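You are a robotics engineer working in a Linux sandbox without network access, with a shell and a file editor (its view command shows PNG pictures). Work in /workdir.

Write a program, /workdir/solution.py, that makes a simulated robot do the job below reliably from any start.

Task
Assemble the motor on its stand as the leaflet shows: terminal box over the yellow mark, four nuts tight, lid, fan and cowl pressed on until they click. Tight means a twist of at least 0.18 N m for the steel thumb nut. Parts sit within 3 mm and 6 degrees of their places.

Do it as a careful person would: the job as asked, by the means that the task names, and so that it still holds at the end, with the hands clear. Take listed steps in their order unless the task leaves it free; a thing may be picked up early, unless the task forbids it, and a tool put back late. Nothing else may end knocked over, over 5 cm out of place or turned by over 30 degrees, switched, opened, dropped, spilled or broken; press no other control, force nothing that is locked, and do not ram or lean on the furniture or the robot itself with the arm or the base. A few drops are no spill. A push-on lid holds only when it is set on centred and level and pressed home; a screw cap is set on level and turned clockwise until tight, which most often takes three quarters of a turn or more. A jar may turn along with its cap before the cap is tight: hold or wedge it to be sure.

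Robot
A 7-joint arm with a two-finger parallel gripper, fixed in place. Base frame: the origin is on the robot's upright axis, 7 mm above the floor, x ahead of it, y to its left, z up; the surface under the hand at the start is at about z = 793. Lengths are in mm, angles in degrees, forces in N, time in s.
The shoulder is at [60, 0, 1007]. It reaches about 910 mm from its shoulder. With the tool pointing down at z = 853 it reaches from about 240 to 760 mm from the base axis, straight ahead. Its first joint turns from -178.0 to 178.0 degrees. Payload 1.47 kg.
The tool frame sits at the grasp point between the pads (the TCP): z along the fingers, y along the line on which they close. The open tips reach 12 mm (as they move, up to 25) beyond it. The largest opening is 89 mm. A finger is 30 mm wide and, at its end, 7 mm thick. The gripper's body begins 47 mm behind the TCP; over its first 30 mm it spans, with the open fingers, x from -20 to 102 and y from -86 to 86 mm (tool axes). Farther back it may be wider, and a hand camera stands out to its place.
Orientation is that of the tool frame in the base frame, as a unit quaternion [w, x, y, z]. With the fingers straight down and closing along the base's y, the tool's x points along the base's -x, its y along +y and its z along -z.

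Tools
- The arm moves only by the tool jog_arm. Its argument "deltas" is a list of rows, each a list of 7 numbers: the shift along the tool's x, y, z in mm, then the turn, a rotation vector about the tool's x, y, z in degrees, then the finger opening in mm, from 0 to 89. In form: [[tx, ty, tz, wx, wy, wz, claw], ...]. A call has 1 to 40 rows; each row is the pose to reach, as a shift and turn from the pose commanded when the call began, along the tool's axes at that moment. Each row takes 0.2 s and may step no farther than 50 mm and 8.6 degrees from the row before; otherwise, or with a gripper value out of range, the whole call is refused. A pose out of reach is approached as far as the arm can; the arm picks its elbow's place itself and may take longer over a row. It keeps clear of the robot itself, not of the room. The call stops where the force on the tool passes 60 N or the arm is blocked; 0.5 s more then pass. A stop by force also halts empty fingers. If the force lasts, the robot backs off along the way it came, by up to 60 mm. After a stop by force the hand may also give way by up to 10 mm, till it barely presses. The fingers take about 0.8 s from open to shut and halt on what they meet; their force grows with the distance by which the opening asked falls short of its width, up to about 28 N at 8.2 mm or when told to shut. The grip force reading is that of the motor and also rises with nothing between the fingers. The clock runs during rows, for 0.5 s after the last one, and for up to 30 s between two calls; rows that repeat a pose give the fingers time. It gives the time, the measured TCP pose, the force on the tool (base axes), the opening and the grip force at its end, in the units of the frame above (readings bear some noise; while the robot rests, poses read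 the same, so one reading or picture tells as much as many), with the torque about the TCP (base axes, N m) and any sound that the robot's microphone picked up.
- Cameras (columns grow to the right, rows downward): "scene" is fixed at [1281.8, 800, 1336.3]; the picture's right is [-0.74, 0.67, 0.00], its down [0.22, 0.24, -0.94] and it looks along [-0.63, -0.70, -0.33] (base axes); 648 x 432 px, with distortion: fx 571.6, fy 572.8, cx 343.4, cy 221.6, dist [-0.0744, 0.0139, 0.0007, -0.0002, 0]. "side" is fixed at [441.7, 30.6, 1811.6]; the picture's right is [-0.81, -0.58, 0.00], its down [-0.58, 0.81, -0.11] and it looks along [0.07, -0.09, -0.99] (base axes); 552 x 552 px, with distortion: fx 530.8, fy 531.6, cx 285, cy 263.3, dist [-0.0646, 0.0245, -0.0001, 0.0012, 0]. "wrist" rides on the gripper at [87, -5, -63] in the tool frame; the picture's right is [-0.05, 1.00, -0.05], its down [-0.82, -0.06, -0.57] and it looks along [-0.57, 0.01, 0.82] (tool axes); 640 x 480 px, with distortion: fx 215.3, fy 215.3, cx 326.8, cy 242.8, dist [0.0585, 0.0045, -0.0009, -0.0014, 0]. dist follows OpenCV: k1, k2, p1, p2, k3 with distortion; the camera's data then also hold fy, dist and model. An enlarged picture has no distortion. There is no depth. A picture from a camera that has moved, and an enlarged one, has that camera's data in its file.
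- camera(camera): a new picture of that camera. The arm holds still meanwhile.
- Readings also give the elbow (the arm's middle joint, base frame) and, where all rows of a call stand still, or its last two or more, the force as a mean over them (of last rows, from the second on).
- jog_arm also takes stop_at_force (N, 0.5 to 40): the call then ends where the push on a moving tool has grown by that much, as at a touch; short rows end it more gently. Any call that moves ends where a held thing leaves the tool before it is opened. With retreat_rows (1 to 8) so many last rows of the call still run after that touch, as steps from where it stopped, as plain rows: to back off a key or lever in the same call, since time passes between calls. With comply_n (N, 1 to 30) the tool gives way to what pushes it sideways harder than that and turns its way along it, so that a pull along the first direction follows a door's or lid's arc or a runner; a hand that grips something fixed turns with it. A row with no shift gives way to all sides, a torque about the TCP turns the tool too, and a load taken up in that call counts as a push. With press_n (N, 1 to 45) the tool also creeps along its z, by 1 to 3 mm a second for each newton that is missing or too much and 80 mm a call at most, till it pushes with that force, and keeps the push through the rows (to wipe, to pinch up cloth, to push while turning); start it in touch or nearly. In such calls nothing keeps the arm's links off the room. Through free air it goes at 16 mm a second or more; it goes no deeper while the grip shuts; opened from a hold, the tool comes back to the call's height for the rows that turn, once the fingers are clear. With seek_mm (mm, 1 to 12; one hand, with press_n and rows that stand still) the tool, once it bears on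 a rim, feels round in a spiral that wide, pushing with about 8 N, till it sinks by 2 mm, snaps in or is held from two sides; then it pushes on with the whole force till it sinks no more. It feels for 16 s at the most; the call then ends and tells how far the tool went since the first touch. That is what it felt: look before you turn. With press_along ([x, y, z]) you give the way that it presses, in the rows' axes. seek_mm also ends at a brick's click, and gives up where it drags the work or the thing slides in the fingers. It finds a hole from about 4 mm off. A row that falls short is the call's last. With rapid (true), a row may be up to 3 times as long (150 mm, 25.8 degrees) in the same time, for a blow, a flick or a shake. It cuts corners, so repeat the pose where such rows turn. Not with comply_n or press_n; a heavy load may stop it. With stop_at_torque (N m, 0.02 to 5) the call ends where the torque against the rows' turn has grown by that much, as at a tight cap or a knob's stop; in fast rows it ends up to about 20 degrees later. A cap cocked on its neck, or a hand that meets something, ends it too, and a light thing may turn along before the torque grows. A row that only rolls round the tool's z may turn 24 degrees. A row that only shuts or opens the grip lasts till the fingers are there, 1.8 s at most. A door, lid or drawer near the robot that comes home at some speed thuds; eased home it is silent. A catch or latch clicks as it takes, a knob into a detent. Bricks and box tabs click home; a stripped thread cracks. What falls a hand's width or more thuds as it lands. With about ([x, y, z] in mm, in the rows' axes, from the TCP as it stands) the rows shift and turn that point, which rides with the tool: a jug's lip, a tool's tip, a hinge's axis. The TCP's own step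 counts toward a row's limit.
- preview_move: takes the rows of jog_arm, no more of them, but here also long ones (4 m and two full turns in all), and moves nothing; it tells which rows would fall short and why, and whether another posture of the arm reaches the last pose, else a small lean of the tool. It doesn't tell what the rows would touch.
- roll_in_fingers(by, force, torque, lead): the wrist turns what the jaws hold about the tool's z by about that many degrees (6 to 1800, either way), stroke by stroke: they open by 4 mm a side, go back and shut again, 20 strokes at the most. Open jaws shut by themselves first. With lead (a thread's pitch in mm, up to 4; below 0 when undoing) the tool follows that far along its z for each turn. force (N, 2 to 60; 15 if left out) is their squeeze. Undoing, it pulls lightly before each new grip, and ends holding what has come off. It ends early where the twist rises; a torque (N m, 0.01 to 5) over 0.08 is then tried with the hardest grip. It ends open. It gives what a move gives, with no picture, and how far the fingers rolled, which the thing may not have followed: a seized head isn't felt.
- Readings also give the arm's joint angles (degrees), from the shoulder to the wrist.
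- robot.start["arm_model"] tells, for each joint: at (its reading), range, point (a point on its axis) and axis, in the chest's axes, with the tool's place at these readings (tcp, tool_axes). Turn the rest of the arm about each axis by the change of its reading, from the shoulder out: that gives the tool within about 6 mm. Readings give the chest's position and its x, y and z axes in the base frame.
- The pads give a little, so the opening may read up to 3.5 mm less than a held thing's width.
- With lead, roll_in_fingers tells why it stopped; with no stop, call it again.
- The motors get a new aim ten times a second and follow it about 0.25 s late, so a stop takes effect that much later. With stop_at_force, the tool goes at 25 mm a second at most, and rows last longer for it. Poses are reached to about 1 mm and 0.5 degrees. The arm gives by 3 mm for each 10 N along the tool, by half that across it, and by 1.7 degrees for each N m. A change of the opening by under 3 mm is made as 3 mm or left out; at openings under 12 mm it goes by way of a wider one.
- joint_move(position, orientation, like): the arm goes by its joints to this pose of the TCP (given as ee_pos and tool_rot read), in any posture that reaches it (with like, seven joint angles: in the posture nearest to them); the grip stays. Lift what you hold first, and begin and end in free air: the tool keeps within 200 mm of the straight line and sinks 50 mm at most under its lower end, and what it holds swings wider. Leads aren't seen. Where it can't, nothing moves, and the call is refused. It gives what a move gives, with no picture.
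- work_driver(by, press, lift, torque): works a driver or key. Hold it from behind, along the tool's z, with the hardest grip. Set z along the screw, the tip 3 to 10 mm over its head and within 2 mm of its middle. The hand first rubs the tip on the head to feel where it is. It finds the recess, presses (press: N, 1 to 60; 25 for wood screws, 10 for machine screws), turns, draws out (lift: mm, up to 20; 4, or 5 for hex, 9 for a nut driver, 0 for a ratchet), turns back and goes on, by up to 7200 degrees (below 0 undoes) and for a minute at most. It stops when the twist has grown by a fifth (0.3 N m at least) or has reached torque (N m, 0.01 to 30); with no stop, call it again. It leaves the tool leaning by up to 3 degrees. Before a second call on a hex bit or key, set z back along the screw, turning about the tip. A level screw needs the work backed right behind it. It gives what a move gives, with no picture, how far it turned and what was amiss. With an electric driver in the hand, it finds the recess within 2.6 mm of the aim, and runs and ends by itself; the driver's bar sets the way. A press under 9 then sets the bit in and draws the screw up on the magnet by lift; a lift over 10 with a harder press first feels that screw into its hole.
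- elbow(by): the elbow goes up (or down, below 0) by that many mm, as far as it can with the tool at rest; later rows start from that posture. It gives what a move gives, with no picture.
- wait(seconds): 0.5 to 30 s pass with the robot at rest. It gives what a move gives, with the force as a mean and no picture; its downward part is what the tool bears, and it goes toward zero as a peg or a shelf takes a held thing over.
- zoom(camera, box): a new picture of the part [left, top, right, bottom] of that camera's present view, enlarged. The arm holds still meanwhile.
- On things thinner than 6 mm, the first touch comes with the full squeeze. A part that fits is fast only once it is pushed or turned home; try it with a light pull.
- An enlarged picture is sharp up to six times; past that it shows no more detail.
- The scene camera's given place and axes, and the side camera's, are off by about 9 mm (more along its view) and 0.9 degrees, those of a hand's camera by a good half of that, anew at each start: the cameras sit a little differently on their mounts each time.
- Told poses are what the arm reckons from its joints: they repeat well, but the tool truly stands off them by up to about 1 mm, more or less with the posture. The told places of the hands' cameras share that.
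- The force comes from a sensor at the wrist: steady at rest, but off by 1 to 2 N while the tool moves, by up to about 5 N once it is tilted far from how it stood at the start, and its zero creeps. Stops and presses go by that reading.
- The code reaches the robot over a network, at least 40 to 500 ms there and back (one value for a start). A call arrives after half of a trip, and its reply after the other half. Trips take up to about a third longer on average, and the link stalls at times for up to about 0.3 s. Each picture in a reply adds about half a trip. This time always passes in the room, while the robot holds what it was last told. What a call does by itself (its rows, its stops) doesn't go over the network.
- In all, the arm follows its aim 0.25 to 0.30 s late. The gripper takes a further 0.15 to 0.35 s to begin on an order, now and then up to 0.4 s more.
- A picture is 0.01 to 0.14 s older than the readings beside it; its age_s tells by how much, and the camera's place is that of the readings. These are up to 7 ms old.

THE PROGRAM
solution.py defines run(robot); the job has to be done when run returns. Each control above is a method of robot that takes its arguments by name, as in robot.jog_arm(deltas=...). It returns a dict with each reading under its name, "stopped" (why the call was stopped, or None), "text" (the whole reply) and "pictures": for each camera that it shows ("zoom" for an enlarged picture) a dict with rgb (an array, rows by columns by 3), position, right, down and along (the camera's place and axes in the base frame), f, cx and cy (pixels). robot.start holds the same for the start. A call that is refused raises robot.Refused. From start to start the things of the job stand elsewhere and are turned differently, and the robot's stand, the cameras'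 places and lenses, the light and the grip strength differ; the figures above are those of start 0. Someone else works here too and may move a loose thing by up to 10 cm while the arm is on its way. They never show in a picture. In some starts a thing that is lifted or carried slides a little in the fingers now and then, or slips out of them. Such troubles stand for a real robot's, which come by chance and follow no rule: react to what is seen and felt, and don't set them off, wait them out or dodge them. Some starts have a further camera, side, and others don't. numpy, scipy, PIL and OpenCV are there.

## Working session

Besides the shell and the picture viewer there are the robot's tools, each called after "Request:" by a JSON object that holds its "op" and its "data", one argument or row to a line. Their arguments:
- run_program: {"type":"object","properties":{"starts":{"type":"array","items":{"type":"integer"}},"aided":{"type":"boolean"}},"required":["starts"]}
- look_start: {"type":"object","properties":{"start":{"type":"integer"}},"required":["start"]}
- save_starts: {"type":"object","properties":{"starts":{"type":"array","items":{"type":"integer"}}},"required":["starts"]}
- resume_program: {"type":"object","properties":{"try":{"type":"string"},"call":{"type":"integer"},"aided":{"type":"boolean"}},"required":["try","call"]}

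Start 0 reads:
clock: 0.0
ee_pos: [413.6, -300.4, 1059.9]
tool_rot: [0.0, 0.0, 1.0, 0.0]
contact_force: [0.0, 0.0, 0.0]
ft_torque: [0.0, 0.0, 0.0]
opening: 88.8
grasp_force: 0.0
joint angles: [-36.3, -3.1, -4.0, 105.2, -0.2, 77.9, 139.8]
elbow: [87.0, -24.1, 1302.0]
chest position: [0.0, 0.2, 1007.0]
chest axes: [[1.0, -0.0003, 0.0], [0.0003, 1.0, 0.0], [0.0, 0.0, 1.0]]
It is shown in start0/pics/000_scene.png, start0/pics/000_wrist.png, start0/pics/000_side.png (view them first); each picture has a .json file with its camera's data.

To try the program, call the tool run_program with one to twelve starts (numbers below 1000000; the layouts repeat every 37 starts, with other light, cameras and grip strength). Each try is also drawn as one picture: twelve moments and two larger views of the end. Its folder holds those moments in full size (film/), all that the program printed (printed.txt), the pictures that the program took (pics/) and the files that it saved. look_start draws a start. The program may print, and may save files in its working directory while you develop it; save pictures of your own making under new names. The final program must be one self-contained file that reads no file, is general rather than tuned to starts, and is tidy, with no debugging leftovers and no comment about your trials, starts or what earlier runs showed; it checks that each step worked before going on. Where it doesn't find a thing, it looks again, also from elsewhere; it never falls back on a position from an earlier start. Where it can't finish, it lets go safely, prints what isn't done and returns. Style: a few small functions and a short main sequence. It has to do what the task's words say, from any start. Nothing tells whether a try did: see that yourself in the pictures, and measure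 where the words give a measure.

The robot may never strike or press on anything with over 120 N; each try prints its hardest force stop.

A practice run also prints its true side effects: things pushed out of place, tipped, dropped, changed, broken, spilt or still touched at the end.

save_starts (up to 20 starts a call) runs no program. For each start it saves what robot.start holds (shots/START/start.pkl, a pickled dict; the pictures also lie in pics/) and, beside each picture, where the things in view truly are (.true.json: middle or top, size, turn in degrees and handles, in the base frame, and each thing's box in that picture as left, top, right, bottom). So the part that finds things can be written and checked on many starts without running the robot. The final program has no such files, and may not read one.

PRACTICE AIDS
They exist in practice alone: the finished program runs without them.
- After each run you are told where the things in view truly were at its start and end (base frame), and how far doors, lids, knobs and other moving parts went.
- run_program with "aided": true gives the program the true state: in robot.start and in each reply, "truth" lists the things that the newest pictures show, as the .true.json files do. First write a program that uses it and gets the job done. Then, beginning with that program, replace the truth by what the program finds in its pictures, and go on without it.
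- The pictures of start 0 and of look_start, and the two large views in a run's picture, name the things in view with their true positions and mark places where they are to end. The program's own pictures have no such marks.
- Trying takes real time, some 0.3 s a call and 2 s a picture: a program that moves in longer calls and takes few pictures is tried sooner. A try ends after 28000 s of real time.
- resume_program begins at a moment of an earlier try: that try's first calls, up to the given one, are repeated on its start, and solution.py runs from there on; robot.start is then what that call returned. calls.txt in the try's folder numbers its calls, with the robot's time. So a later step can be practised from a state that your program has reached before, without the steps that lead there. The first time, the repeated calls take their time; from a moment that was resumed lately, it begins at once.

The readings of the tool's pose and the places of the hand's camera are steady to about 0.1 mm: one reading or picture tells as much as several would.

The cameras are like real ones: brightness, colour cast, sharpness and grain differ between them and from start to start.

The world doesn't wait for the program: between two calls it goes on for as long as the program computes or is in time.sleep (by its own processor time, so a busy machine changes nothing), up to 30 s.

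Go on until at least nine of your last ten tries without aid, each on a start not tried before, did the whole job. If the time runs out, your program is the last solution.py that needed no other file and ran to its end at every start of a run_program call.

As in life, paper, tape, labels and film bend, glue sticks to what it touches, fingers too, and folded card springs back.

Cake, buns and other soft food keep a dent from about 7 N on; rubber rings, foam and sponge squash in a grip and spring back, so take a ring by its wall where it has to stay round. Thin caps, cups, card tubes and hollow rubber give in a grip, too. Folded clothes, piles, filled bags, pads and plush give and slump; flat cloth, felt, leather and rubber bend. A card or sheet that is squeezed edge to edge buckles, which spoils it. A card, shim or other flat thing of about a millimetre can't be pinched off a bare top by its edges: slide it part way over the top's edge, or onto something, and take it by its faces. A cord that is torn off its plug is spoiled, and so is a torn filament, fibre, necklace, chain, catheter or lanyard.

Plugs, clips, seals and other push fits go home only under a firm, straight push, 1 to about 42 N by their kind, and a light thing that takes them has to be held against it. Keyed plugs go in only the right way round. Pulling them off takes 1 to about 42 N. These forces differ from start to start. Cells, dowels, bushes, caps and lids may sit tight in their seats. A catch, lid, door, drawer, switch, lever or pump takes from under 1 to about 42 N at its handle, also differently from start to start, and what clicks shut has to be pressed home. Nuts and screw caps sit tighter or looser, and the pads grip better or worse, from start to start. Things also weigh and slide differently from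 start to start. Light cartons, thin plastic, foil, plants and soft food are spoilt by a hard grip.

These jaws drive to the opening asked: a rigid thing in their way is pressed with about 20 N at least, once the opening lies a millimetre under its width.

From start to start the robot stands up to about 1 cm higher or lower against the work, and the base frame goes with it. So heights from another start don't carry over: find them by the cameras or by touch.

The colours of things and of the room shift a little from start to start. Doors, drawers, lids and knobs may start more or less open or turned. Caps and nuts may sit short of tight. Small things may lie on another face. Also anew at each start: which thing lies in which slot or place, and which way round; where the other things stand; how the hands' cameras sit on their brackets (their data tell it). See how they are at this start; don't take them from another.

```bash
cd /workdir && ls -laR . | head -50 && cat start0/pics/*.json && nproc && free -g && python3 -c "import cv2, scipy, numpy; print(cv2.__version__, scipy.__version__, numpy.__version__)"; pip list 2>/dev/null
```

```text
.:
total 16
drwxr-xr-x  4 agent agent 4096 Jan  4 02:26 .
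drwxr-xr-x 22 root  root  4096 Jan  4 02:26 ..
drwxr-xr-x  2 agent agent 4096 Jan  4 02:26 pics
drwxr-xr-x  3 agent agent 4096 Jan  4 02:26 start0

./pics:
total 8
drwxr-xr-x 2 agent agent 4096 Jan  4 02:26 .
drwxr-xr-x 4 agent agent 4096 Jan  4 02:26 ..

./start0:
total 12
drwxr-xr-x 3 agent agent 4096 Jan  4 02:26 .
drwxr-xr-x 4 agent agent 4096 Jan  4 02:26 ..
drwxr-xr-x 2 agent agent 4096 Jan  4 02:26 pics

./start0/pics:
total 1164
drwxr-xr-x 2 agent agent   4096 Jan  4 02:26 .
drwxr-xr-x 3 agent agent   4096 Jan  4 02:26 ..
-rw-r--r-- 1 agent agent    275 Jan  1  1970 000_scene.json
-rw-r--r-- 1 agent agent 387661 Jan  1  1970 000_scene.png
-rw-r--r-- 1 agent agent    274 Jan  1  1970 000_side.json
-rw-r--r-- 1 agent agent 373482 Jan  1  1970 000_side.png
-rw-r--r-- 1 agent agent    273 Jan  1  1970 000_wrist.json
-rw-r--r-- 1 agent agent 404606 Jan  1  1970 000_wrist.png
{"position": [1281.8, 800.0, 1336.3], "right": [-0.7434, 0.6689, 0.0], "down": [0.2201, 0.2446, -0.9443], "along": [-0.6316, -0.702, -0.3291], "f": 571.6, "cx": 343.4, "cy": 221.6, "fy": 572.8, "dist": [-0.0744, 0.0139, 0.0007, -0.0002, 0], "model": "radial", "age_s": 0.021}{"position": [441.7, 30.6, 1811.6], "right": [-0.8143, -0.5804, 0.0], "down": [-0.5766, 0.809, -0.1138], "along": [0.0661, -0.0927, -0.9935], "f": 530.8, "cx": 285.0, "cy": 263.3, "fy": 531.6, "dist": [-0.0646, 0.0245, -0.0001, 0.0012, 0], "model": "radial", "age_s": 0.029}{"position": [326.4, -306.4, 1122.7], "right": [0.046, 0.9978, 0.0473], "down": [0.8203, -0.0647, 0.5682], "along": [0.57, 0.0127, -0.8216], "f": 215.3, "cx": 326.8, "cy": 242.8, "fy": 215.3, "dist": [0.0585, 0.0045, -0.0009, -0.0014, 0], "model": "radial", "age_s": 0.039}2
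               total        used        free      shared  buff/cache   available
Mem:               3           0           3           0           0           3
Swap:              0           0           0
4.12.0 1.16.1 2.3.5
```

View /workdir/start0/pics/000_scene.png

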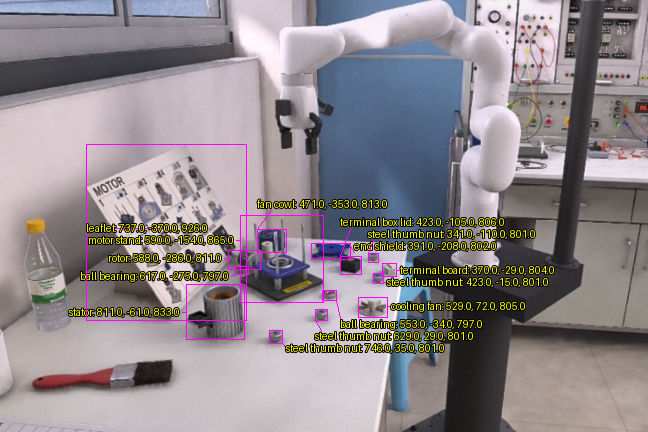

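View /workdir/start0/pics/000_wrist.png

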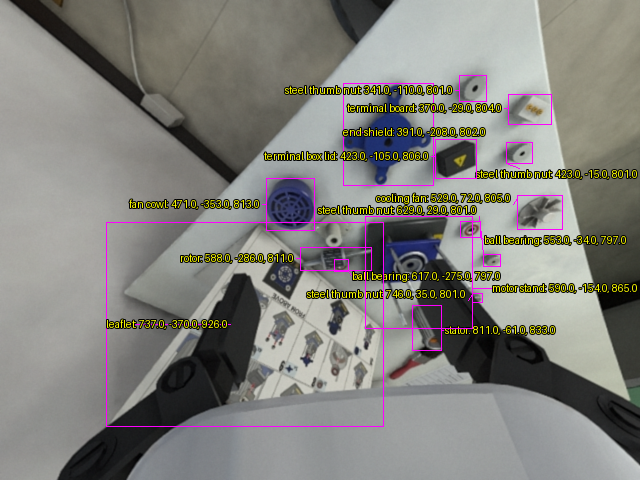

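View /workdir/start0/pics/000_side.png

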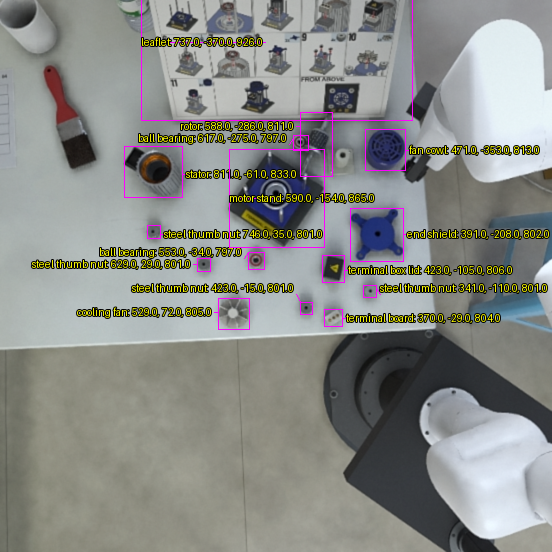

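Request:
{"op": "save_starts", "data": {
  "starts": [0,1,2,3,4,5,6,7,8,9,10,11,12,13,14,15,16,17,18,19]
}}

```text
shots/0: start.pkl, pics/000_scene.true.json, pics/000_wrist.true.json, pics/000_side.true.json
shots/1: start.pkl, pics/000_scene.true.json, pics/000_wrist.true.json, pics/000_side.true.json
shots/2: start.pkl, pics/000_scene.true.json, pics/000_wrist.true.json, pics/000_side.true.json
shots/3: start.pkl, pics/000_scene.true.json, pics/000_wrist.true.json, pics/000_side.true.json
shots/4: start.pkl, pics/000_scene.true.json, pics/000_wrist.true.json, pics/000_side.true.json
shots/5: start.pkl, pics/000_scene.true.json, pics/000_wrist.true.json, pics/000_side.true.json
shots/6: start.pkl, pics/000_scene.true.json, pics/000_wrist.true.json, pics/000_side.true.json
shots/7: start.pkl, pics/000_scene.true.json, pics/000_wrist.true.json, pics/000_side.true.json
shots/8: start.pkl, pics/000_scene.true.json, pics/000_wrist.true.json, pics/000_side.true.json
shots/9: start.pkl, pics/000_scene.true.json, pics/000_wrist.true.json, pics/000_side.true.json
shots/10: start.pkl, pics/000_scene.true.json, pics/000_wrist.true.json, pics/000_side.true.json
shots/11: start.pkl, pics/000_scene.true.json, pics/000_wrist.true.json, pics/000_side.true.json
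shots/12: start.pkl, pics/000_scene.true.json, pics/000_wrist.true.json, pics/000_side.true.json
shots/13: start.pkl, pics/000_scene.true.json, pics/000_wrist.true.json, pics/000_side.true.json
shots/14: start.pkl, pics/000_scene.true.json, pics/000_wrist.true.json, pics/000_side.true.json
shots/15: start.pkl, pics/000_scene.true.json, pics/000_wrist.true.json, pics/000_side.true.json
shots/16: start.pkl, pics/000_scene.true.json, pics/000_wrist.true.json, pics/000_side.true.json
shots/17: start.pkl, pics/000_scene.true.json, pics/000_wrist.true.json, pics/000_side.true.json
shots/18: start.pkl, pics/000_scene.true.json, pics/000_wrist.true.json, pics/000_side.true.json
shots/19: start.pkl, pics/000_scene.true.json, pics/000_wrist.true.json, pics/000_side.true.json
```

```bash
cd /workdir && ls shots/0 shots/0/pics && cat shots/0/pics/*side*.true.json; python3 -c "
import pickle
d=pickle.load(open('shots/0/start.pkl','rb'))
for k,v in d.items():
    if k!='pictures': print(k,v)
for k,v in d['pictures'].items(): print(k,{a:(b if a!='rgb' else b.shape) for a,b in v.items()})
"
```

```text
shots/0:
pics
start.pkl

shots/0/pics:
000_scene.json
000_scene.png
000_scene.true.json
000_side.json
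000_side.png
000_side.true.json
000_wrist.json
000_wrist.png
000_wrist.true.json
{"time_s": 0.0, "things": [{"name": "ball bearing", "centre": [617.0, -275.0, 797.0], "size": [30.0, 30.0, 9.0], "yaw": -115.0, "tilt": 0, "foot_top_z": [793.0, 802.0], "box": [293, 135, 308, 150]}, {"name": "ball bearing", "centre": [553.0, -34.0, 797.0], "size": [30.0, 30.0, 9.0], "yaw": 117.0, "tilt": 0, "foot_top_z": [793.0, 802.0], "box": [248, 252, 264, 269]}, {"name": "stator", "centre": [811.0, -61.0, 833.0], "size": [71.0, 105.0, 80.0], "yaw": 94.0, "tilt": 0, "foot_top_z": [793.0, 873.0], "box": [124, 146, 182, 197]}, {"name": "rotor", "centre": [588.0, -286.0, 811.0], "size": [37.0, 37.0, 138.0], "yaw": -168.0, "tilt": 90, "foot_top_z": [789.0, 834.0], "box": [300, 112, 332, 176]}, {"name": "end shield", "centre": [391.0, -208.0, 802.0], "size": [92.0, 92.0, 19.0], "yaw": 42.0, "tilt": 0, "foot_top_z": [793.0, 812.0], "box": [350, 208, 403, 261]}, {"name": "terminal board", "centre": [370.0, -29.0, 804.0], "size": [28.0, 20.0, 22.0], "yaw": -113.0, "tilt": 0, "foot_top_z": [793.0, 814.0], "box": [324, 309, 342, 326]}, {"name": "steel thumb nut", "centre": [629.0, 29.0, 801.0], "size": [24.0, 24.0, 16.0], "yaw": -12.0, "tilt": 0, "foot_top_z": [793.0, 809.0], "box": [197, 258, 210, 271]}, {"name": "steel thumb nut", "centre": [746.0, 35.0, 801.0], "size": [24.0, 24.0, 16.0], "yaw": 55.0, "tilt": 0, "foot_top_z": [793.0, 809.0], "box": [147, 225, 160, 238]}, {"name": "steel thumb nut", "centre": [341.0, -110.0, 801.0], "size": [24.0, 24.0, 16.0], "yaw": -83.0, "tilt": 0, "foot_top_z": [793.0, 809.0], "box": [363, 285, 376, 297]}, {"name": "steel thumb nut", "centre": [423.0, -15.0, 801.0], "size": [24.0, 24.0, 16.0], "yaw": -152.0, "tilt": 0, "foot_top_z": [793.0, 809.0], "box": [300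, 302, 312, 314]}, {"name": "terminal box lid", "centre": [423.0, -105.0, 806.0], "size": [40.0, 32.0, 26.0], "yaw": -68.0, "tilt": 0, "foot_top_z": [793.0, 819.0], "box": [322, 255, 344, 282]}, {"name": "cooling fan", "centre": [529.0, 72.0, 805.0], "size": [58.0, 58.0, 24.0], "yaw": 98.0, "tilt": 0, "foot_top_z": [793.0, 817.0], "box": [218, 298, 249, 329]}, {"name": "fan cowl", "centre": [471.0, -353.0, 813.0], "size": [71.0, 71.0, 40.0], "yaw": 94.0, "tilt": 0, "foot_top_z": [793.0, 832.0], "box": [365, 129, 405, 170]}, {"name": "motor stand", "centre": [590.0, -154.0, 865.0], "size": [132.0, 140.0, 144.0], "yaw": -179.0, "tilt": 0, "foot_top_z": [793.0, 937.0], "box": [229, 149, 324, 247]}, {"name": "leaflet", "centre": [737.0, -370.0, 926.0], "size": [420.0, 193.0, 265.0], "yaw": -144.0, "tilt": 0, "foot_top_z": [793.0, 1058.0], "box": [141, -30, 412, 120]}]}stopped None
text clock: 0.0
ee_pos: [413.6, -300.4, 1059.9]
tool_rot: [0.0, 0.0, 1.0, 0.0]
contact_force: [0.0, 0.0, 0.0]
ft_torque: [0.0, 0.0, 0.0]
opening: 88.8
grasp_force: 0.0
joint angles: [-36.3, -3.1, -4.0, 105.2, -0.2, 77.9, 139.8]
elbow: [87.0, -24.1, 1302.0]
chest position: [0.0, 0.2, 1007.0]
chest axes: [[1.0, -0.0003, 0.0], [0.0003, 1.0, 0.0], [0.0, 0.0, 1.0]]
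clock 0.0
ee_pos [413.6, -300.4, 1059.9]
tool_rot [0.0, 0.0, 1.0, 0.0]
contact_force [0.0, 0.0, 0.0]
ft_torque [0.0, 0.0, 0.0]
opening 88.8
grasp_force 0.0
joint angles [-36.3, -3.1, -4.0, 105.2, -0.2, 77.9, 139.8]
elbow [87.0, -24.1, 1302.0]
chest position [0.0, 0.2, 1007.0]
chest axes [[1.0, -0.0003, 0.0], [0.0003, 1.0, 0.0], [0.0, 0.0, 1.0]]
arm_model {'at': [-36.25, -3.11, -3.96, 105.15, -0.21, 77.92, 139.84], 'range': [[-175.0, 175.0], [-116.0, 118.0], [-175.0, 175.0], [-3.0, 181.0], [-175.0, 175.0], [-95.0, 178.0], [-175.0, 175.0]], 'point': [[60.0, 0.0, 0.0], [60.0, 0.0, 0.0], [47.2, 9.4, 292.6], [87.2, -24.4, 295.4], [355.4, -251.1, 299.7], [355.4, -251.1, 299.7], [413.5, -300.1, 202.7]], 'axis': [[0.0, 0.0, 1.0], [0.5914, 0.8064, 0.0], [-0.0438, 0.0321, 0.9985], [0.6455, 0.7637, 0.0037], [0.7474, -0.6307, -0.2087], [0.6449, 0.7643, 0.0001], [0.0004, -0.0002, -1.0]], 'slides': [False, False, False, False, False, False, False], 'tcp': [413.6, -300.2, 53.0], 'tool_axes': [[-1.0, 0.0, -0.0004], [0.0, 1.0, -0.0002], [0.0004, -0.0002, -1.0]]}
scene {'position': array([1281.8,  800. , 1336.3]), 'right': array([-0.7434,  0.6689,  0.    ]), 'down': array([ 0.2201,  0.2446, -0.9443]), 'along': array([-0.6316, -0.702 , -0.3291]), 'f': 571.6, 'cx': 343.4, 'cy': 221.6, 'fy': 572.8, 'dist': array([-0.0744,  0.0139,  0.0007, -0.0002,  0.    ]), 'model': 'radial', 'age_s': 0.021, 'rgb': (432, 648, 3)}
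wrist {'position': array([ 326.4, -306.4, 1122.7]), 'right': array([0.046 , 0.9978, 0.0473]), 'down': array([ 0.8203, -0.0647,  0.5682]), 'along': array([ 0.57  ,  0.0127, -0.8216]), 'f': 215.3, 'cx': 326.8, 'cy': 242.8, 'fy': 215.3, 'dist': array([ 0.0585,  0.0045, -0.0009, -0.0014,  0.    ]), 'model': 'radial', 'age_s': 0.039, 'rgb': (480, 640, 3)}
side {'position': array([ 441.7,   30.6, 1811.6]), 'right': array([-0.8143, -0.5804,  0.    ]), 'down': array([-0.5766,  0.809 , -0.1138]), 'along': array([ 0.0661, -0.0927, -0.9935]), 'f': 530.8, 'cx': 285.0, 'cy': 263.3, 'fy': 531.6, 'dist': array([-0.0646,  0.0245, -0.0001,  0.0012,  0.    ]), 'model': 'radial', 'age_s': 0.029, 'rgb': (552, 552, 3)}
```

Request:
{"op": "save_starts", "data": {
  "starts": [20,21,22,23,24,25,26,27,28,29,30,31,32,33,34,35,36,37,38,39]
}}

```text
shots/20: start.pkl, pics/000_scene.true.json, pics/000_wrist.true.json, pics/000_side.true.json
shots/21: start.pkl, pics/000_scene.true.json, pics/000_wrist.true.json, pics/000_side.true.json
shots/22: start.pkl, pics/000_scene.true.json, pics/000_wrist.true.json, pics/000_side.true.json
shots/23: start.pkl, pics/000_scene.true.json, pics/000_wrist.true.json, pics/000_side.true.json
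shots/24: start.pkl, pics/000_scene.true.json, pics/000_wrist.true.json, pics/000_side.true.json
shots/25: start.pkl, pics/000_scene.true.json, pics/000_wrist.true.json, pics/000_side.true.json
shots/26: start.pkl, pics/000_scene.true.json, pics/000_wrist.true.json, pics/000_side.true.json
shots/27: start.pkl, pics/000_scene.true.json, pics/000_wrist.true.json, pics/000_side.true.json
shots/28: start.pkl, pics/000_scene.true.json, pics/000_wrist.true.json, pics/000_side.true.json
shots/29: start.pkl, pics/000_scene.true.json, pics/000_wrist.true.json, pics/000_side.true.json
shots/30: start.pkl, pics/000_scene.true.json, pics/000_wrist.true.json, pics/000_side.true.json
shots/31: start.pkl, pics/000_scene.true.json, pics/000_wrist.true.json, pics/000_side.true.json
shots/32: start.pkl, pics/000_scene.true.json, pics/000_wrist.true.json, pics/000_side.true.json
shots/33: start.pkl, pics/000_scene.true.json, pics/000_wrist.true.json, pics/000_side.true.json
shots/34: start.pkl, pics/000_scene.true.json, pics/000_wrist.true.json, pics/000_side.true.json
shots/35: start.pkl, pics/000_scene.true.json, pics/000_wrist.true.json, pics/000_side.true.json
shots/36: start.pkl, pics/000_scene.true.json, pics/000_wrist.true.json, pics/000_side.true.json
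shots/37: start.pkl, pics/000_scene.true.json, pics/000_wrist.true.json, pics/000_side.true.json
shots/38: start.pkl, pics/000_scene.true.json, pics/000_wrist.true.json, pics/000_side.true.json
shots/39: start.pkl, pics/000_scene.true.json, pics/000_wrist.true.json, pics/000_side.true.json
```

```bash
cd /workdir && cat > solution.py <<'E'
def run(robot):
    for cam, box in [("scene",[80,135,250,325]),("side",[140,0,290,125]),("side",[270,0,420,125]),("side",[220,100,420,270]),("scene",[170,200,410,350])]:
        r = robot.zoom(camera=cam, box=box)
        print(r['text'], {k:(v if k!='rgb' else v.shape) for k,v in r['pictures']['zoom'].items()})
    r = robot.jog_arm(deltas=[[0,0,-20,0,0,0,89]])
    print(r['text'], r.keys(), r['pictures'].keys())
    r = robot.camera(camera='wrist')
    print(r['text'], r.keys(), r['pictures'].keys())
    print(r.get('truth'))
E
```

```text
(no output)
```

Request:
{"op": "run_program", "data": {
  "starts": [0],
  "aided": true
}}

```text
start 0: the program ran to its end; ended at 2 s after 7 calls; force stops 0; side effects: none; picture: runs/003_start0/film.png
truly, at the start (base frame, mm): ball bearing middle [617.0, -275.0, 797.0], turned -115.0 degrees; ball bearing middle [553.0, -34.0, 797.0], turned 117.0 degrees; stator middle [811.0, -61.0, 833.0], turned 94.0 degrees; rotor middle [588.0, -286.0, 811.0], turned -168.0 degrees; end shield middle [391.0, -208.0, 802.0], turned 42.0 degrees; terminal board middle [370.0, -29.0, 804.0], turned -113.0 degrees; steel thumb nut middle [629.0, 29.0, 801.0], turned -12.0 degrees; steel thumb nut middle [746.0, 35.0, 801.0], turned 55.0 degrees; steel thumb nut middle [341.0, -110.0, 801.0], turned -83.0 degrees; steel thumb nut middle [423.0, -15.0, 801.0], turned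 -152.0 degrees; terminal box lid middle [423.0, -105.0, 806.0], turned -68.0 degrees; cooling fan middle [529.0, 72.0, 805.0], turned 98.0 degrees; fan cowl middle [471.0, -353.0, 813.0], turned 94.0 degrees; motor stand middle [590.0, -154.0, 865.0], turned -179.0 degrees; leaflet middle [737.0, -370.0, 926.0], turned -144.0 degrees
truly, at the end (base frame, mm): ball bearing middle [617.0, -275.0, 797.0], turned -115.0 degrees; ball bearing middle [553.0, -34.0, 797.0], turned 117.0 degrees; stator middle [811.0, -61.0, 833.0], turned 94.0 degrees; rotor middle [588.0, -286.0, 811.0], turned -168.0 degrees; end shield middle [391.0, -208.0, 802.0], turned 42.0 degrees; terminal board middle [370.0, -29.0, 804.0], turned -113.0 degrees; steel thumb nut middle [629.0, 29.0, 801.0], turned -12.0 degrees; steel thumb nut middle [746.0, 35.0, 801.0], turned 55.0 degrees; steel thumb nut middle [341.0, -110.0, 801.0], turned -83.0 degrees; steel thumb nut middle [423.0, -15.0, 801.0], turned -152.0 degrees; terminal box lid middle [423.0, -105.0, 806.0], turned -68.0 degrees; cooling fan middle [529.0, 72.0, 805.0], turned 98.0 degrees; fan cowl middle [471.0, -353.0, 813.0], turned 94.0 degrees; motor stand middle [590.0, -154.0, 865.0], turned -179.0 degrees; leaflet middle [737.0, -370.0, 926.0], turned -144.0 degrees
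], [0.0, 0.0, 1.0]] dict_keys(['stopped', 'text', 'clock', 'ee_pos', 'tool_rot', 'contact_force', 'ft_torque', 'opening', 'grasp_force', 'joint angles', 'elbow', "joints allow a turn about the tool's z of", 'chest position', 'chest axes', 'truth', 'pictures']) dict_keys([])
taken dict_keys(['stopped', 'text', 'taken', 'truth', 'pictures']) dict_keys(['wrist'])
[{'name': 'ball bearing', 'centre': [617.0, -275.0, 797.0], 'size': [30.0, 30.0, 9.0], 'yaw': -115.0, 'tilt': 0, 'foot_top_z': [793.0, 802.0]}, {'name': 'ball bearing', 'centre': [553.0, -34.0, 797.0], 'size': [30.0, 30.0, 9.0], 'yaw': 117.0, 'tilt': 0, 'foot_top_z': [793.0, 802.0]}, {'name': 'stator', 'centre': [811.0, -61.0, 833.0], 'size': [71.0, 105.0, 80.0], 'yaw': 94.0, 'tilt': 0, 'foot_top_z': [793.0, 873.0]}, {'name': 'rotor', 'centre': [588.0, -286.0, 811.0], 'size': [37.0, 37.0, 138.0], 'yaw': -168.0, 'tilt': 90, 'foot_top_z': [789.0, 834.0]}, {'name': 'end shield', 'centre': [391.0, -208.0, 802.0], 'size': [92.0, 92.0, 19.0], 'yaw': 42.0, 'tilt': 0, 'foot_top_z': [793.0, 812.0]}, {'name': 'terminal board', 'centre': [370.0, -29.0, 804.0], 'size': [28.0, 20.0, 22.0], 'yaw': -113.0, 'tilt': 0, 'foot_top_z': [793.0, 814.0]}, {'name': 'steel thumb nut', 'centre': [629.0, 29.0, 801.0], 'size': [24.0, 24.0, 16.0], 'yaw': -12.0, 'tilt': 0, 'foot_top_z': [793.0, 809.0]}, {'name': 'steel thumb nut', 'centre': [746.0, 35.0, 801.0], 'size': [24.0, 24.0, 16.0], 'yaw': 55.0, 'tilt': 0, 'foot_top_z': [793.0, 809.0]}, {'name': 'steel thumb nut', 'centre': [341.0, -110.0, 801.0], 'size': [24.0, 24.0, 16.0], 'yaw': -83.0, 'tilt': 0, 'foot_top_z': [793.0, 809.0]}, {'name': 'steel thumb nut', 'centre': [423.0, -15.0, 801.0], 'size': [24.0, 24.0, 16.0], 'yaw': -152.0, 'tilt': 0, 'foot_top_z': [793.0, 809.0]}, {'name': 'terminal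 box lid', 'centre': [423.0, -105.0, 806.0], 'size': [40.0, 32.0, 26.0], 'yaw': -68.0, 'tilt': 0, 'foot_top_z': [793.0, 819.0]}, {'name': 'cooling fan', 'centre': [529.0, 72.0, 805.0], 'size': [58.0, 58.0, 24.0], 'yaw': 98.0, 'tilt': 0, 'foot_top_z': [793.0, 817.0]}, {'name': 'fan cowl', 'centre': [471.0, -353.0, 813.0], 'size': [71.0, 71.0, 40.0], 'yaw': 94.0, 'tilt': 0, 'foot_top_z': [793.0, 832.0]}, {'name': 'motor stand', 'centre': [590.0, -154.0, 865.0], 'size': [132.0, 140.0, 144.0], 'yaw': -179.0, 'tilt': 0, 'foot_top_z': [793.0, 937.0]}, {'name': 'leaflet', 'centre': [737.0, -370.0, 926.0], 'size': [420.0, 193.0, 265.0], 'yaw': -144.0, 'tilt': 0, 'foot_top_z': [793.0, 1058.0]}]
```

```bash
cd /workdir; ls -R runs/003_start0; cat runs/003_start0/printed.txt | cut -c1-700; cat runs/003_start0/calls.txt
```

```text
runs/003_start0:
calls.txt
film
film.png
pics
printed.txt
solution.py

runs/003_start0/film:
00_0s.png
01_0s.png
02_0s.png
03_0s.png
04_0s.png
05_0s.png
06_2s.png
07_2s.png
08_2s.png
09_2s.png
10_2s.png
11_2s.png

runs/003_start0/pics:
000_scene.json
000_scene.png
000_side.json
000_side.png
000_wrist.json
000_wrist.png
001_zoom.json
001_zoom.png
002_zoom.json
002_zoom.png
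003_zoom.json
003_zoom.png
004_zoom.json
004_zoom.png
005_zoom.json
005_zoom.png
007_wrist.json
007_wrist.png
2.26 times; it has an f, cx and cy of its own {'position': array([1281.8,  800. , 1336.3]), 'right': array([-0.7434,  0.6689,  0.    ]), 'down': array([ 0.2201,  0.2446, -0.9443]), 'along': array([-0.6316, -0.702 , -0.3291]), 'f': 1292.9, 'cx': 732.9, 'cy': 199.0, 'age_s': 0.021, 'rgb': (436, 648, 3)}
3.61 times; it has an f, cx and cy of its own {'position': array([ 441.7,   30.6, 1811.6]), 'right': array([-0.8143, -0.5804,  0.    ]), 'down': array([-0.5766,  0.809 , -0.1138]), 'along': array([ 0.0661, -0.0927, -0.9935]), 'f': 1914.3, 'cx': 534.0, 'cy': 1009.5, 'age_s': 0.05, 'rgb': (552, 552, 3)}
3.62 times; it has an f, cx and cy of its own {'position': array([ 441.7,   30.6, 1811.6]), 'right': array([-0.8143, -0.5804,  0.    ]), 'down': array([-0.5766,  0.809 , -0.1138]), 'along': array([ 0.0661, -0.0927, -0.9935]), 'f': 1919.8, 'cx': 55.6, 'cy': 1010.6, 'age_s': 0.027, 'rgb': (552, 552, 3)}
2.74 times; it has an f, cx and cy of its own {'position': array([ 441.7,   30.6, 1811.6]), 'right': array([-0.8143, -0.5804,  0.    ]), 'down': array([-0.5766,  0.809 , -0.1138]), 'along': array([ 0.0661, -0.0927, -0.9935]), 'f': 1452.7, 'cx': 179.2, 'cy': 491.9, 'age_s': 0.027, 'rgb': (552, 552, 3)}
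2.68 times; it has an f, cx and cy of its own {'position': array([1281.8,  800. , 1336.3]), 'right': array([-0.7434,  0.6689,  0.    ]), 'down': array([ 0.2201,  0.2446, -0.9443]), 'along': array([-0.6316, -0.702 , -0.3291]), 'f': 1530.3, 'cx': 468.8, 'cy': 74.0, 'age_s': 0.019, 'rgb': (436, 648, 3)}
clock: 1.9
ee_pos: [413.6, -300.0, 1079.5]
tool_rot: [0.0, 0.0, 1.0, 0.0]
contact_force: [-0.2, -0.2, -0.1]
ft_torque: [0.03, -0.03, 0.0]
opening: 88.8
grasp_force: 0.1
joint angles: [-36.2, -3.0, -4.0, 101.8, -0.2, 81.2, 139.9]
elbow: [88.1, -25.0, 1302.1]
joints allow a turn about the tool's z of: [30.0, -310.0]
chest position: [0.0, 0.2, 1007.0]
chest axes: [[1.0, 0.0, 0.0], [0.0, 1.0, 0.0], [0.0, 0.0, 1.0]] dict_keys(['stopped', 'text', 'clock', 'ee_pos', 'tool_rot', 'contact_force', 'ft_torque', 'opening', 'grasp_force', 'joint angles', 'elbow', "joints allow a turn about the tool's z of", 'chest position', 'chest axes', 'truth', 'pictures']) dict_keys([])
taken dict_keys(['stopped', 'text', 'taken', 'truth', 'pictures']) dict_keys(['wrist'])
[{'name': 'ball bearing', 'centre': [617.0, -275.0, 797.0], 'size': [30.0, 30.0, 9.0], 'yaw': -115.0, 'tilt': 0, 'foot_top_z': [793.0, 802.0]}, {'name': 'ball bearing', 'centre': [553.0, -34.0, 797.0], 'size': [30.0, 30.0, 9.0], 'yaw': 117.0, 'tilt': 0, 'foot_top_z': [793.0, 802.0]}, {'name': 'stator', 'centre': [811.0, -61.0, 833.0], 'size': [71.0, 105.0, 80.0], 'yaw': 94.0, 'tilt': 0, 'foot_top_z': [793.0, 873.0]}, {'name': 'rotor', 'centre': [588.0, -286.0, 811.0], 'size': [37.0, 37.0, 138.0], 'yaw': -168.0, 'tilt': 90, 'foot_top_z': [789.0, 834.0]}, {'name': 'end shield', 'centre': [391.0, -208.0, 802.0], 'size': [92.0, 92.0, 19.0], 'yaw': 42.0, 'tilt': 0, 'foot_top_z': [793.0, 812.0]}, 
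1 0.1 s zoom
2 0.3 s zoom
3 0.5 s zoom
4 0.7 s zoom
5 0.9 s zoom
6 1.9 s jog_arm
7 2.0 s camera
```

View /workdir/runs/003_start0/film.png

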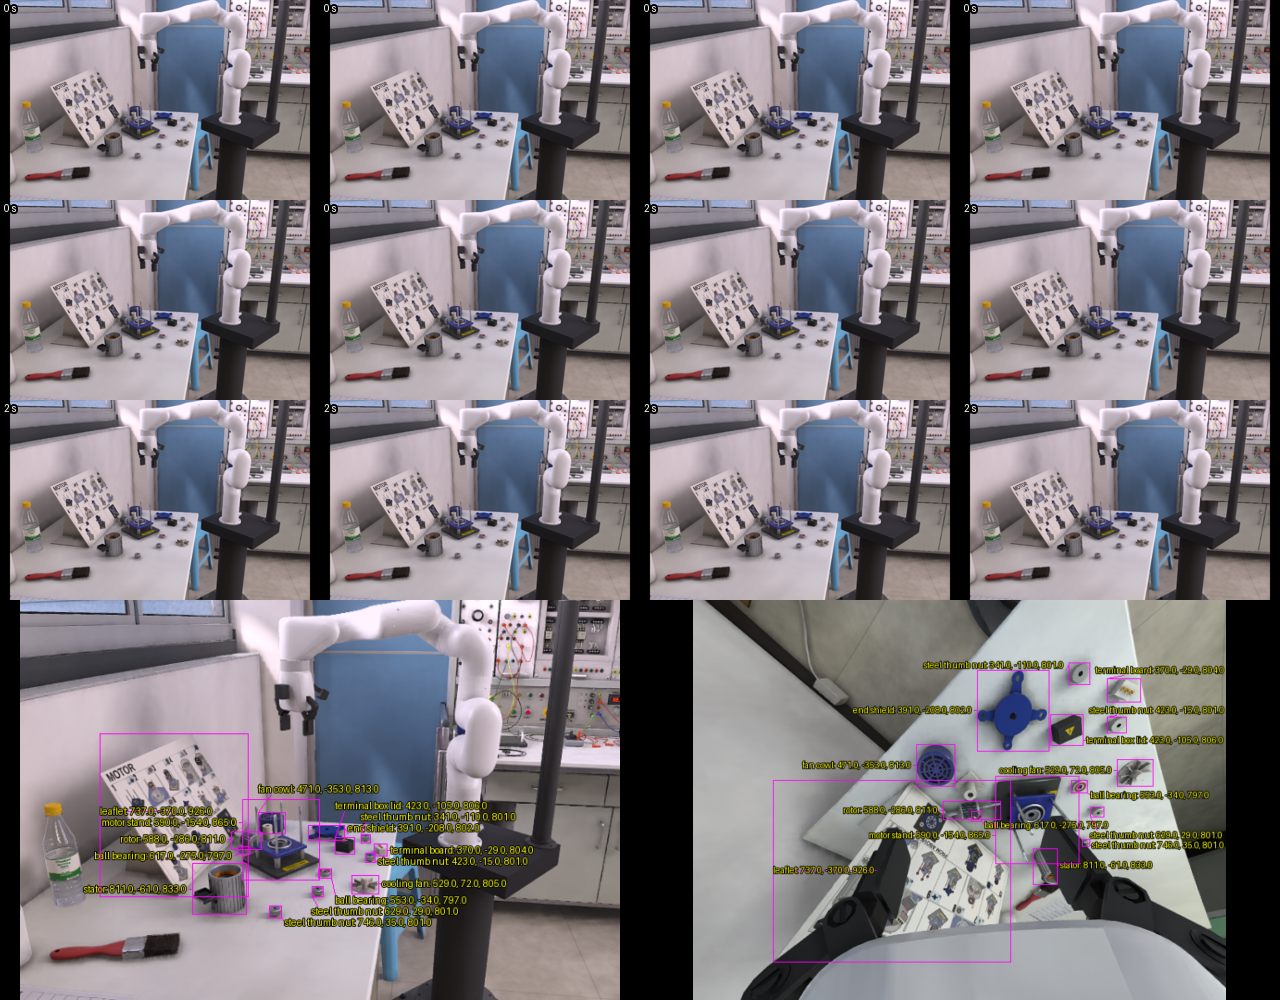

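View /workdir/runs/003_start0/pics/001_zoom.png

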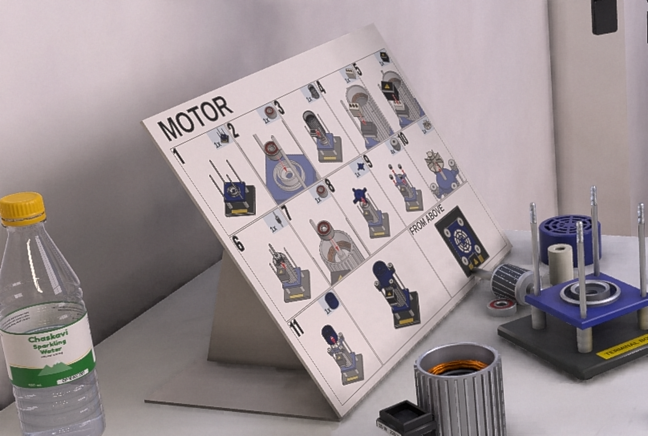

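```bash
cd /workdir && mkdir -p tools tmp && cat > tools/mont.py <<'E'
import sys, cv2, numpy as np
def mont(ims, cols, w=None):
    if w: ims=[cv2.resize(i,(w,int(i.shape[0]*w/i.shape[1])),interpolation=cv2.INTER_AREA if w<i.shape[1] else cv2.INTER_CUBIC) for i in ims]
    H=max(i.shape[0] for i in ims); W=max(i.shape[1] for i in ims)
    rows=(len(ims)+cols-1)//cols
    out=np.zeros((rows*H,cols*W,3),np.uint8)
    for k,i in enumerate(ims):
        r,c=divmod(k,cols); out[r*H:r*H+i.shape[0],c*W:c*W+i.shape[1]]=i
    return out
if __name__=='__main__':
    out,cols,w=sys.argv[1],int(sys.argv[2]),int(sys.argv[3])
    ims=[]
    for f in sys.argv[4:]:
        i=cv2.imread(f); cv2.putText(i,f.replace('runs/','').replace('pics/','')[-30:],(3,14),0,0.5,(0,255,255),1); ims.append(i)
    cv2.imwrite(out,mont(ims,cols,w or None))
E
python3 tools/mont.py tmp/m.png 2 0 runs/003_start0/pics/00[2345]_zoom.png
```

```text
(no output)
```

View /workdir/tmp/m.png

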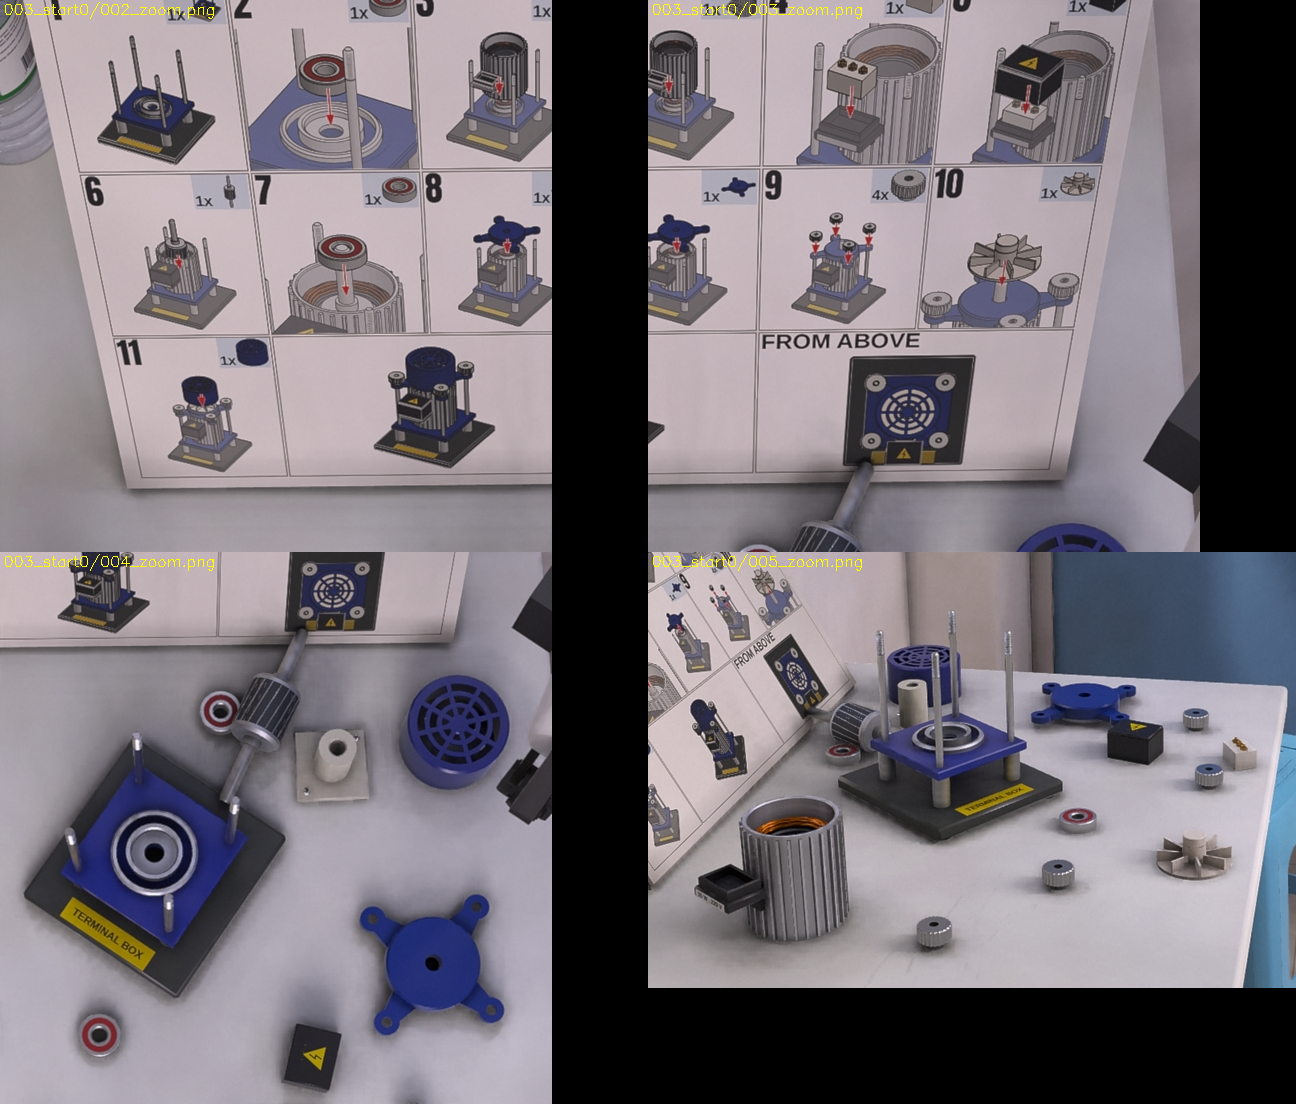

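```bash
cd /workdir && cat > tools/truth.py <<'E'
import json,glob,pickle,os,numpy as np
def truth(s):
    out=[]
    for f in glob.glob(f'/workdir/shots/{s}/pics/*.true.json'):
        for t in json.load(open(f))['things']:
            if not any(o['name']==t['name'] and o['centre']==t['centre'] for o in out): out.append(t)
    return out
def start(s): return pickle.load(open(f'/workdir/shots/{s}/start.pkl','rb'))
E
python3 -c "
import sys; sys.path.insert(0,'tools')
from truth import *
for s in range(40):
    T=truth(s); d=start(s)
    g=lambda n:[t for t in T if t['name']==n][0]
    r=g('rotor'); st=g('motor stand'); l=g('leaflet'); sa=g('stator')
    print(s,len(T),d['ee_pos'],list(d['pictures']).count('side'),'rot',r['centre'],r['tilt'],'stand',st['centre'],st['yaw'],'leaf',l['centre'][:2],l['yaw'],'stator',sa['centre'][:2],sa['yaw'],[ (t['name'],t['tilt']) for t in T if t['tilt'] and t['name']!='rotor'], round(max(np.hypot(*t['centre'][:2]) for t in T if t['name']!='leaflet')))
import collections
S=collections.defaultdict(set)
for s in range(40):
    for t in truth(s): S[t['name']].add(tuple(t['size']))
for k,v in S.items(): print(k,v)
"
python3 tools/mont.py tmp/m.png 4 400 shots/{1,2,3,4,5,6,7,8,9,10,11,12}/pics/000_side.png
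```

```text
0 15 [413.6, -300.4, 1059.9] 1 rot [588.0, -286.0, 811.0] 90 stand [590.0, -154.0, 865.0] -179.0 leaf [737.0, -370.0] -144.0 stator [811.0, -61.0] 94.0 [] 813Traceback (most recent call last):
  File "<string>", line 7, in <module>
    r=g('rotor'); st=g('motor stand'); l=g('leaflet'); sa=g('stator')
                                         ~^^^^^^^^^^^
  File "<string>", line 6, in <lambda>
    g=lambda n:[t for t in T if t['name']==n][0]
               ~~~~~~~~~~~~~~~~~~~~~~~~~~~~~~^^^
IndexError: list index out of range
```

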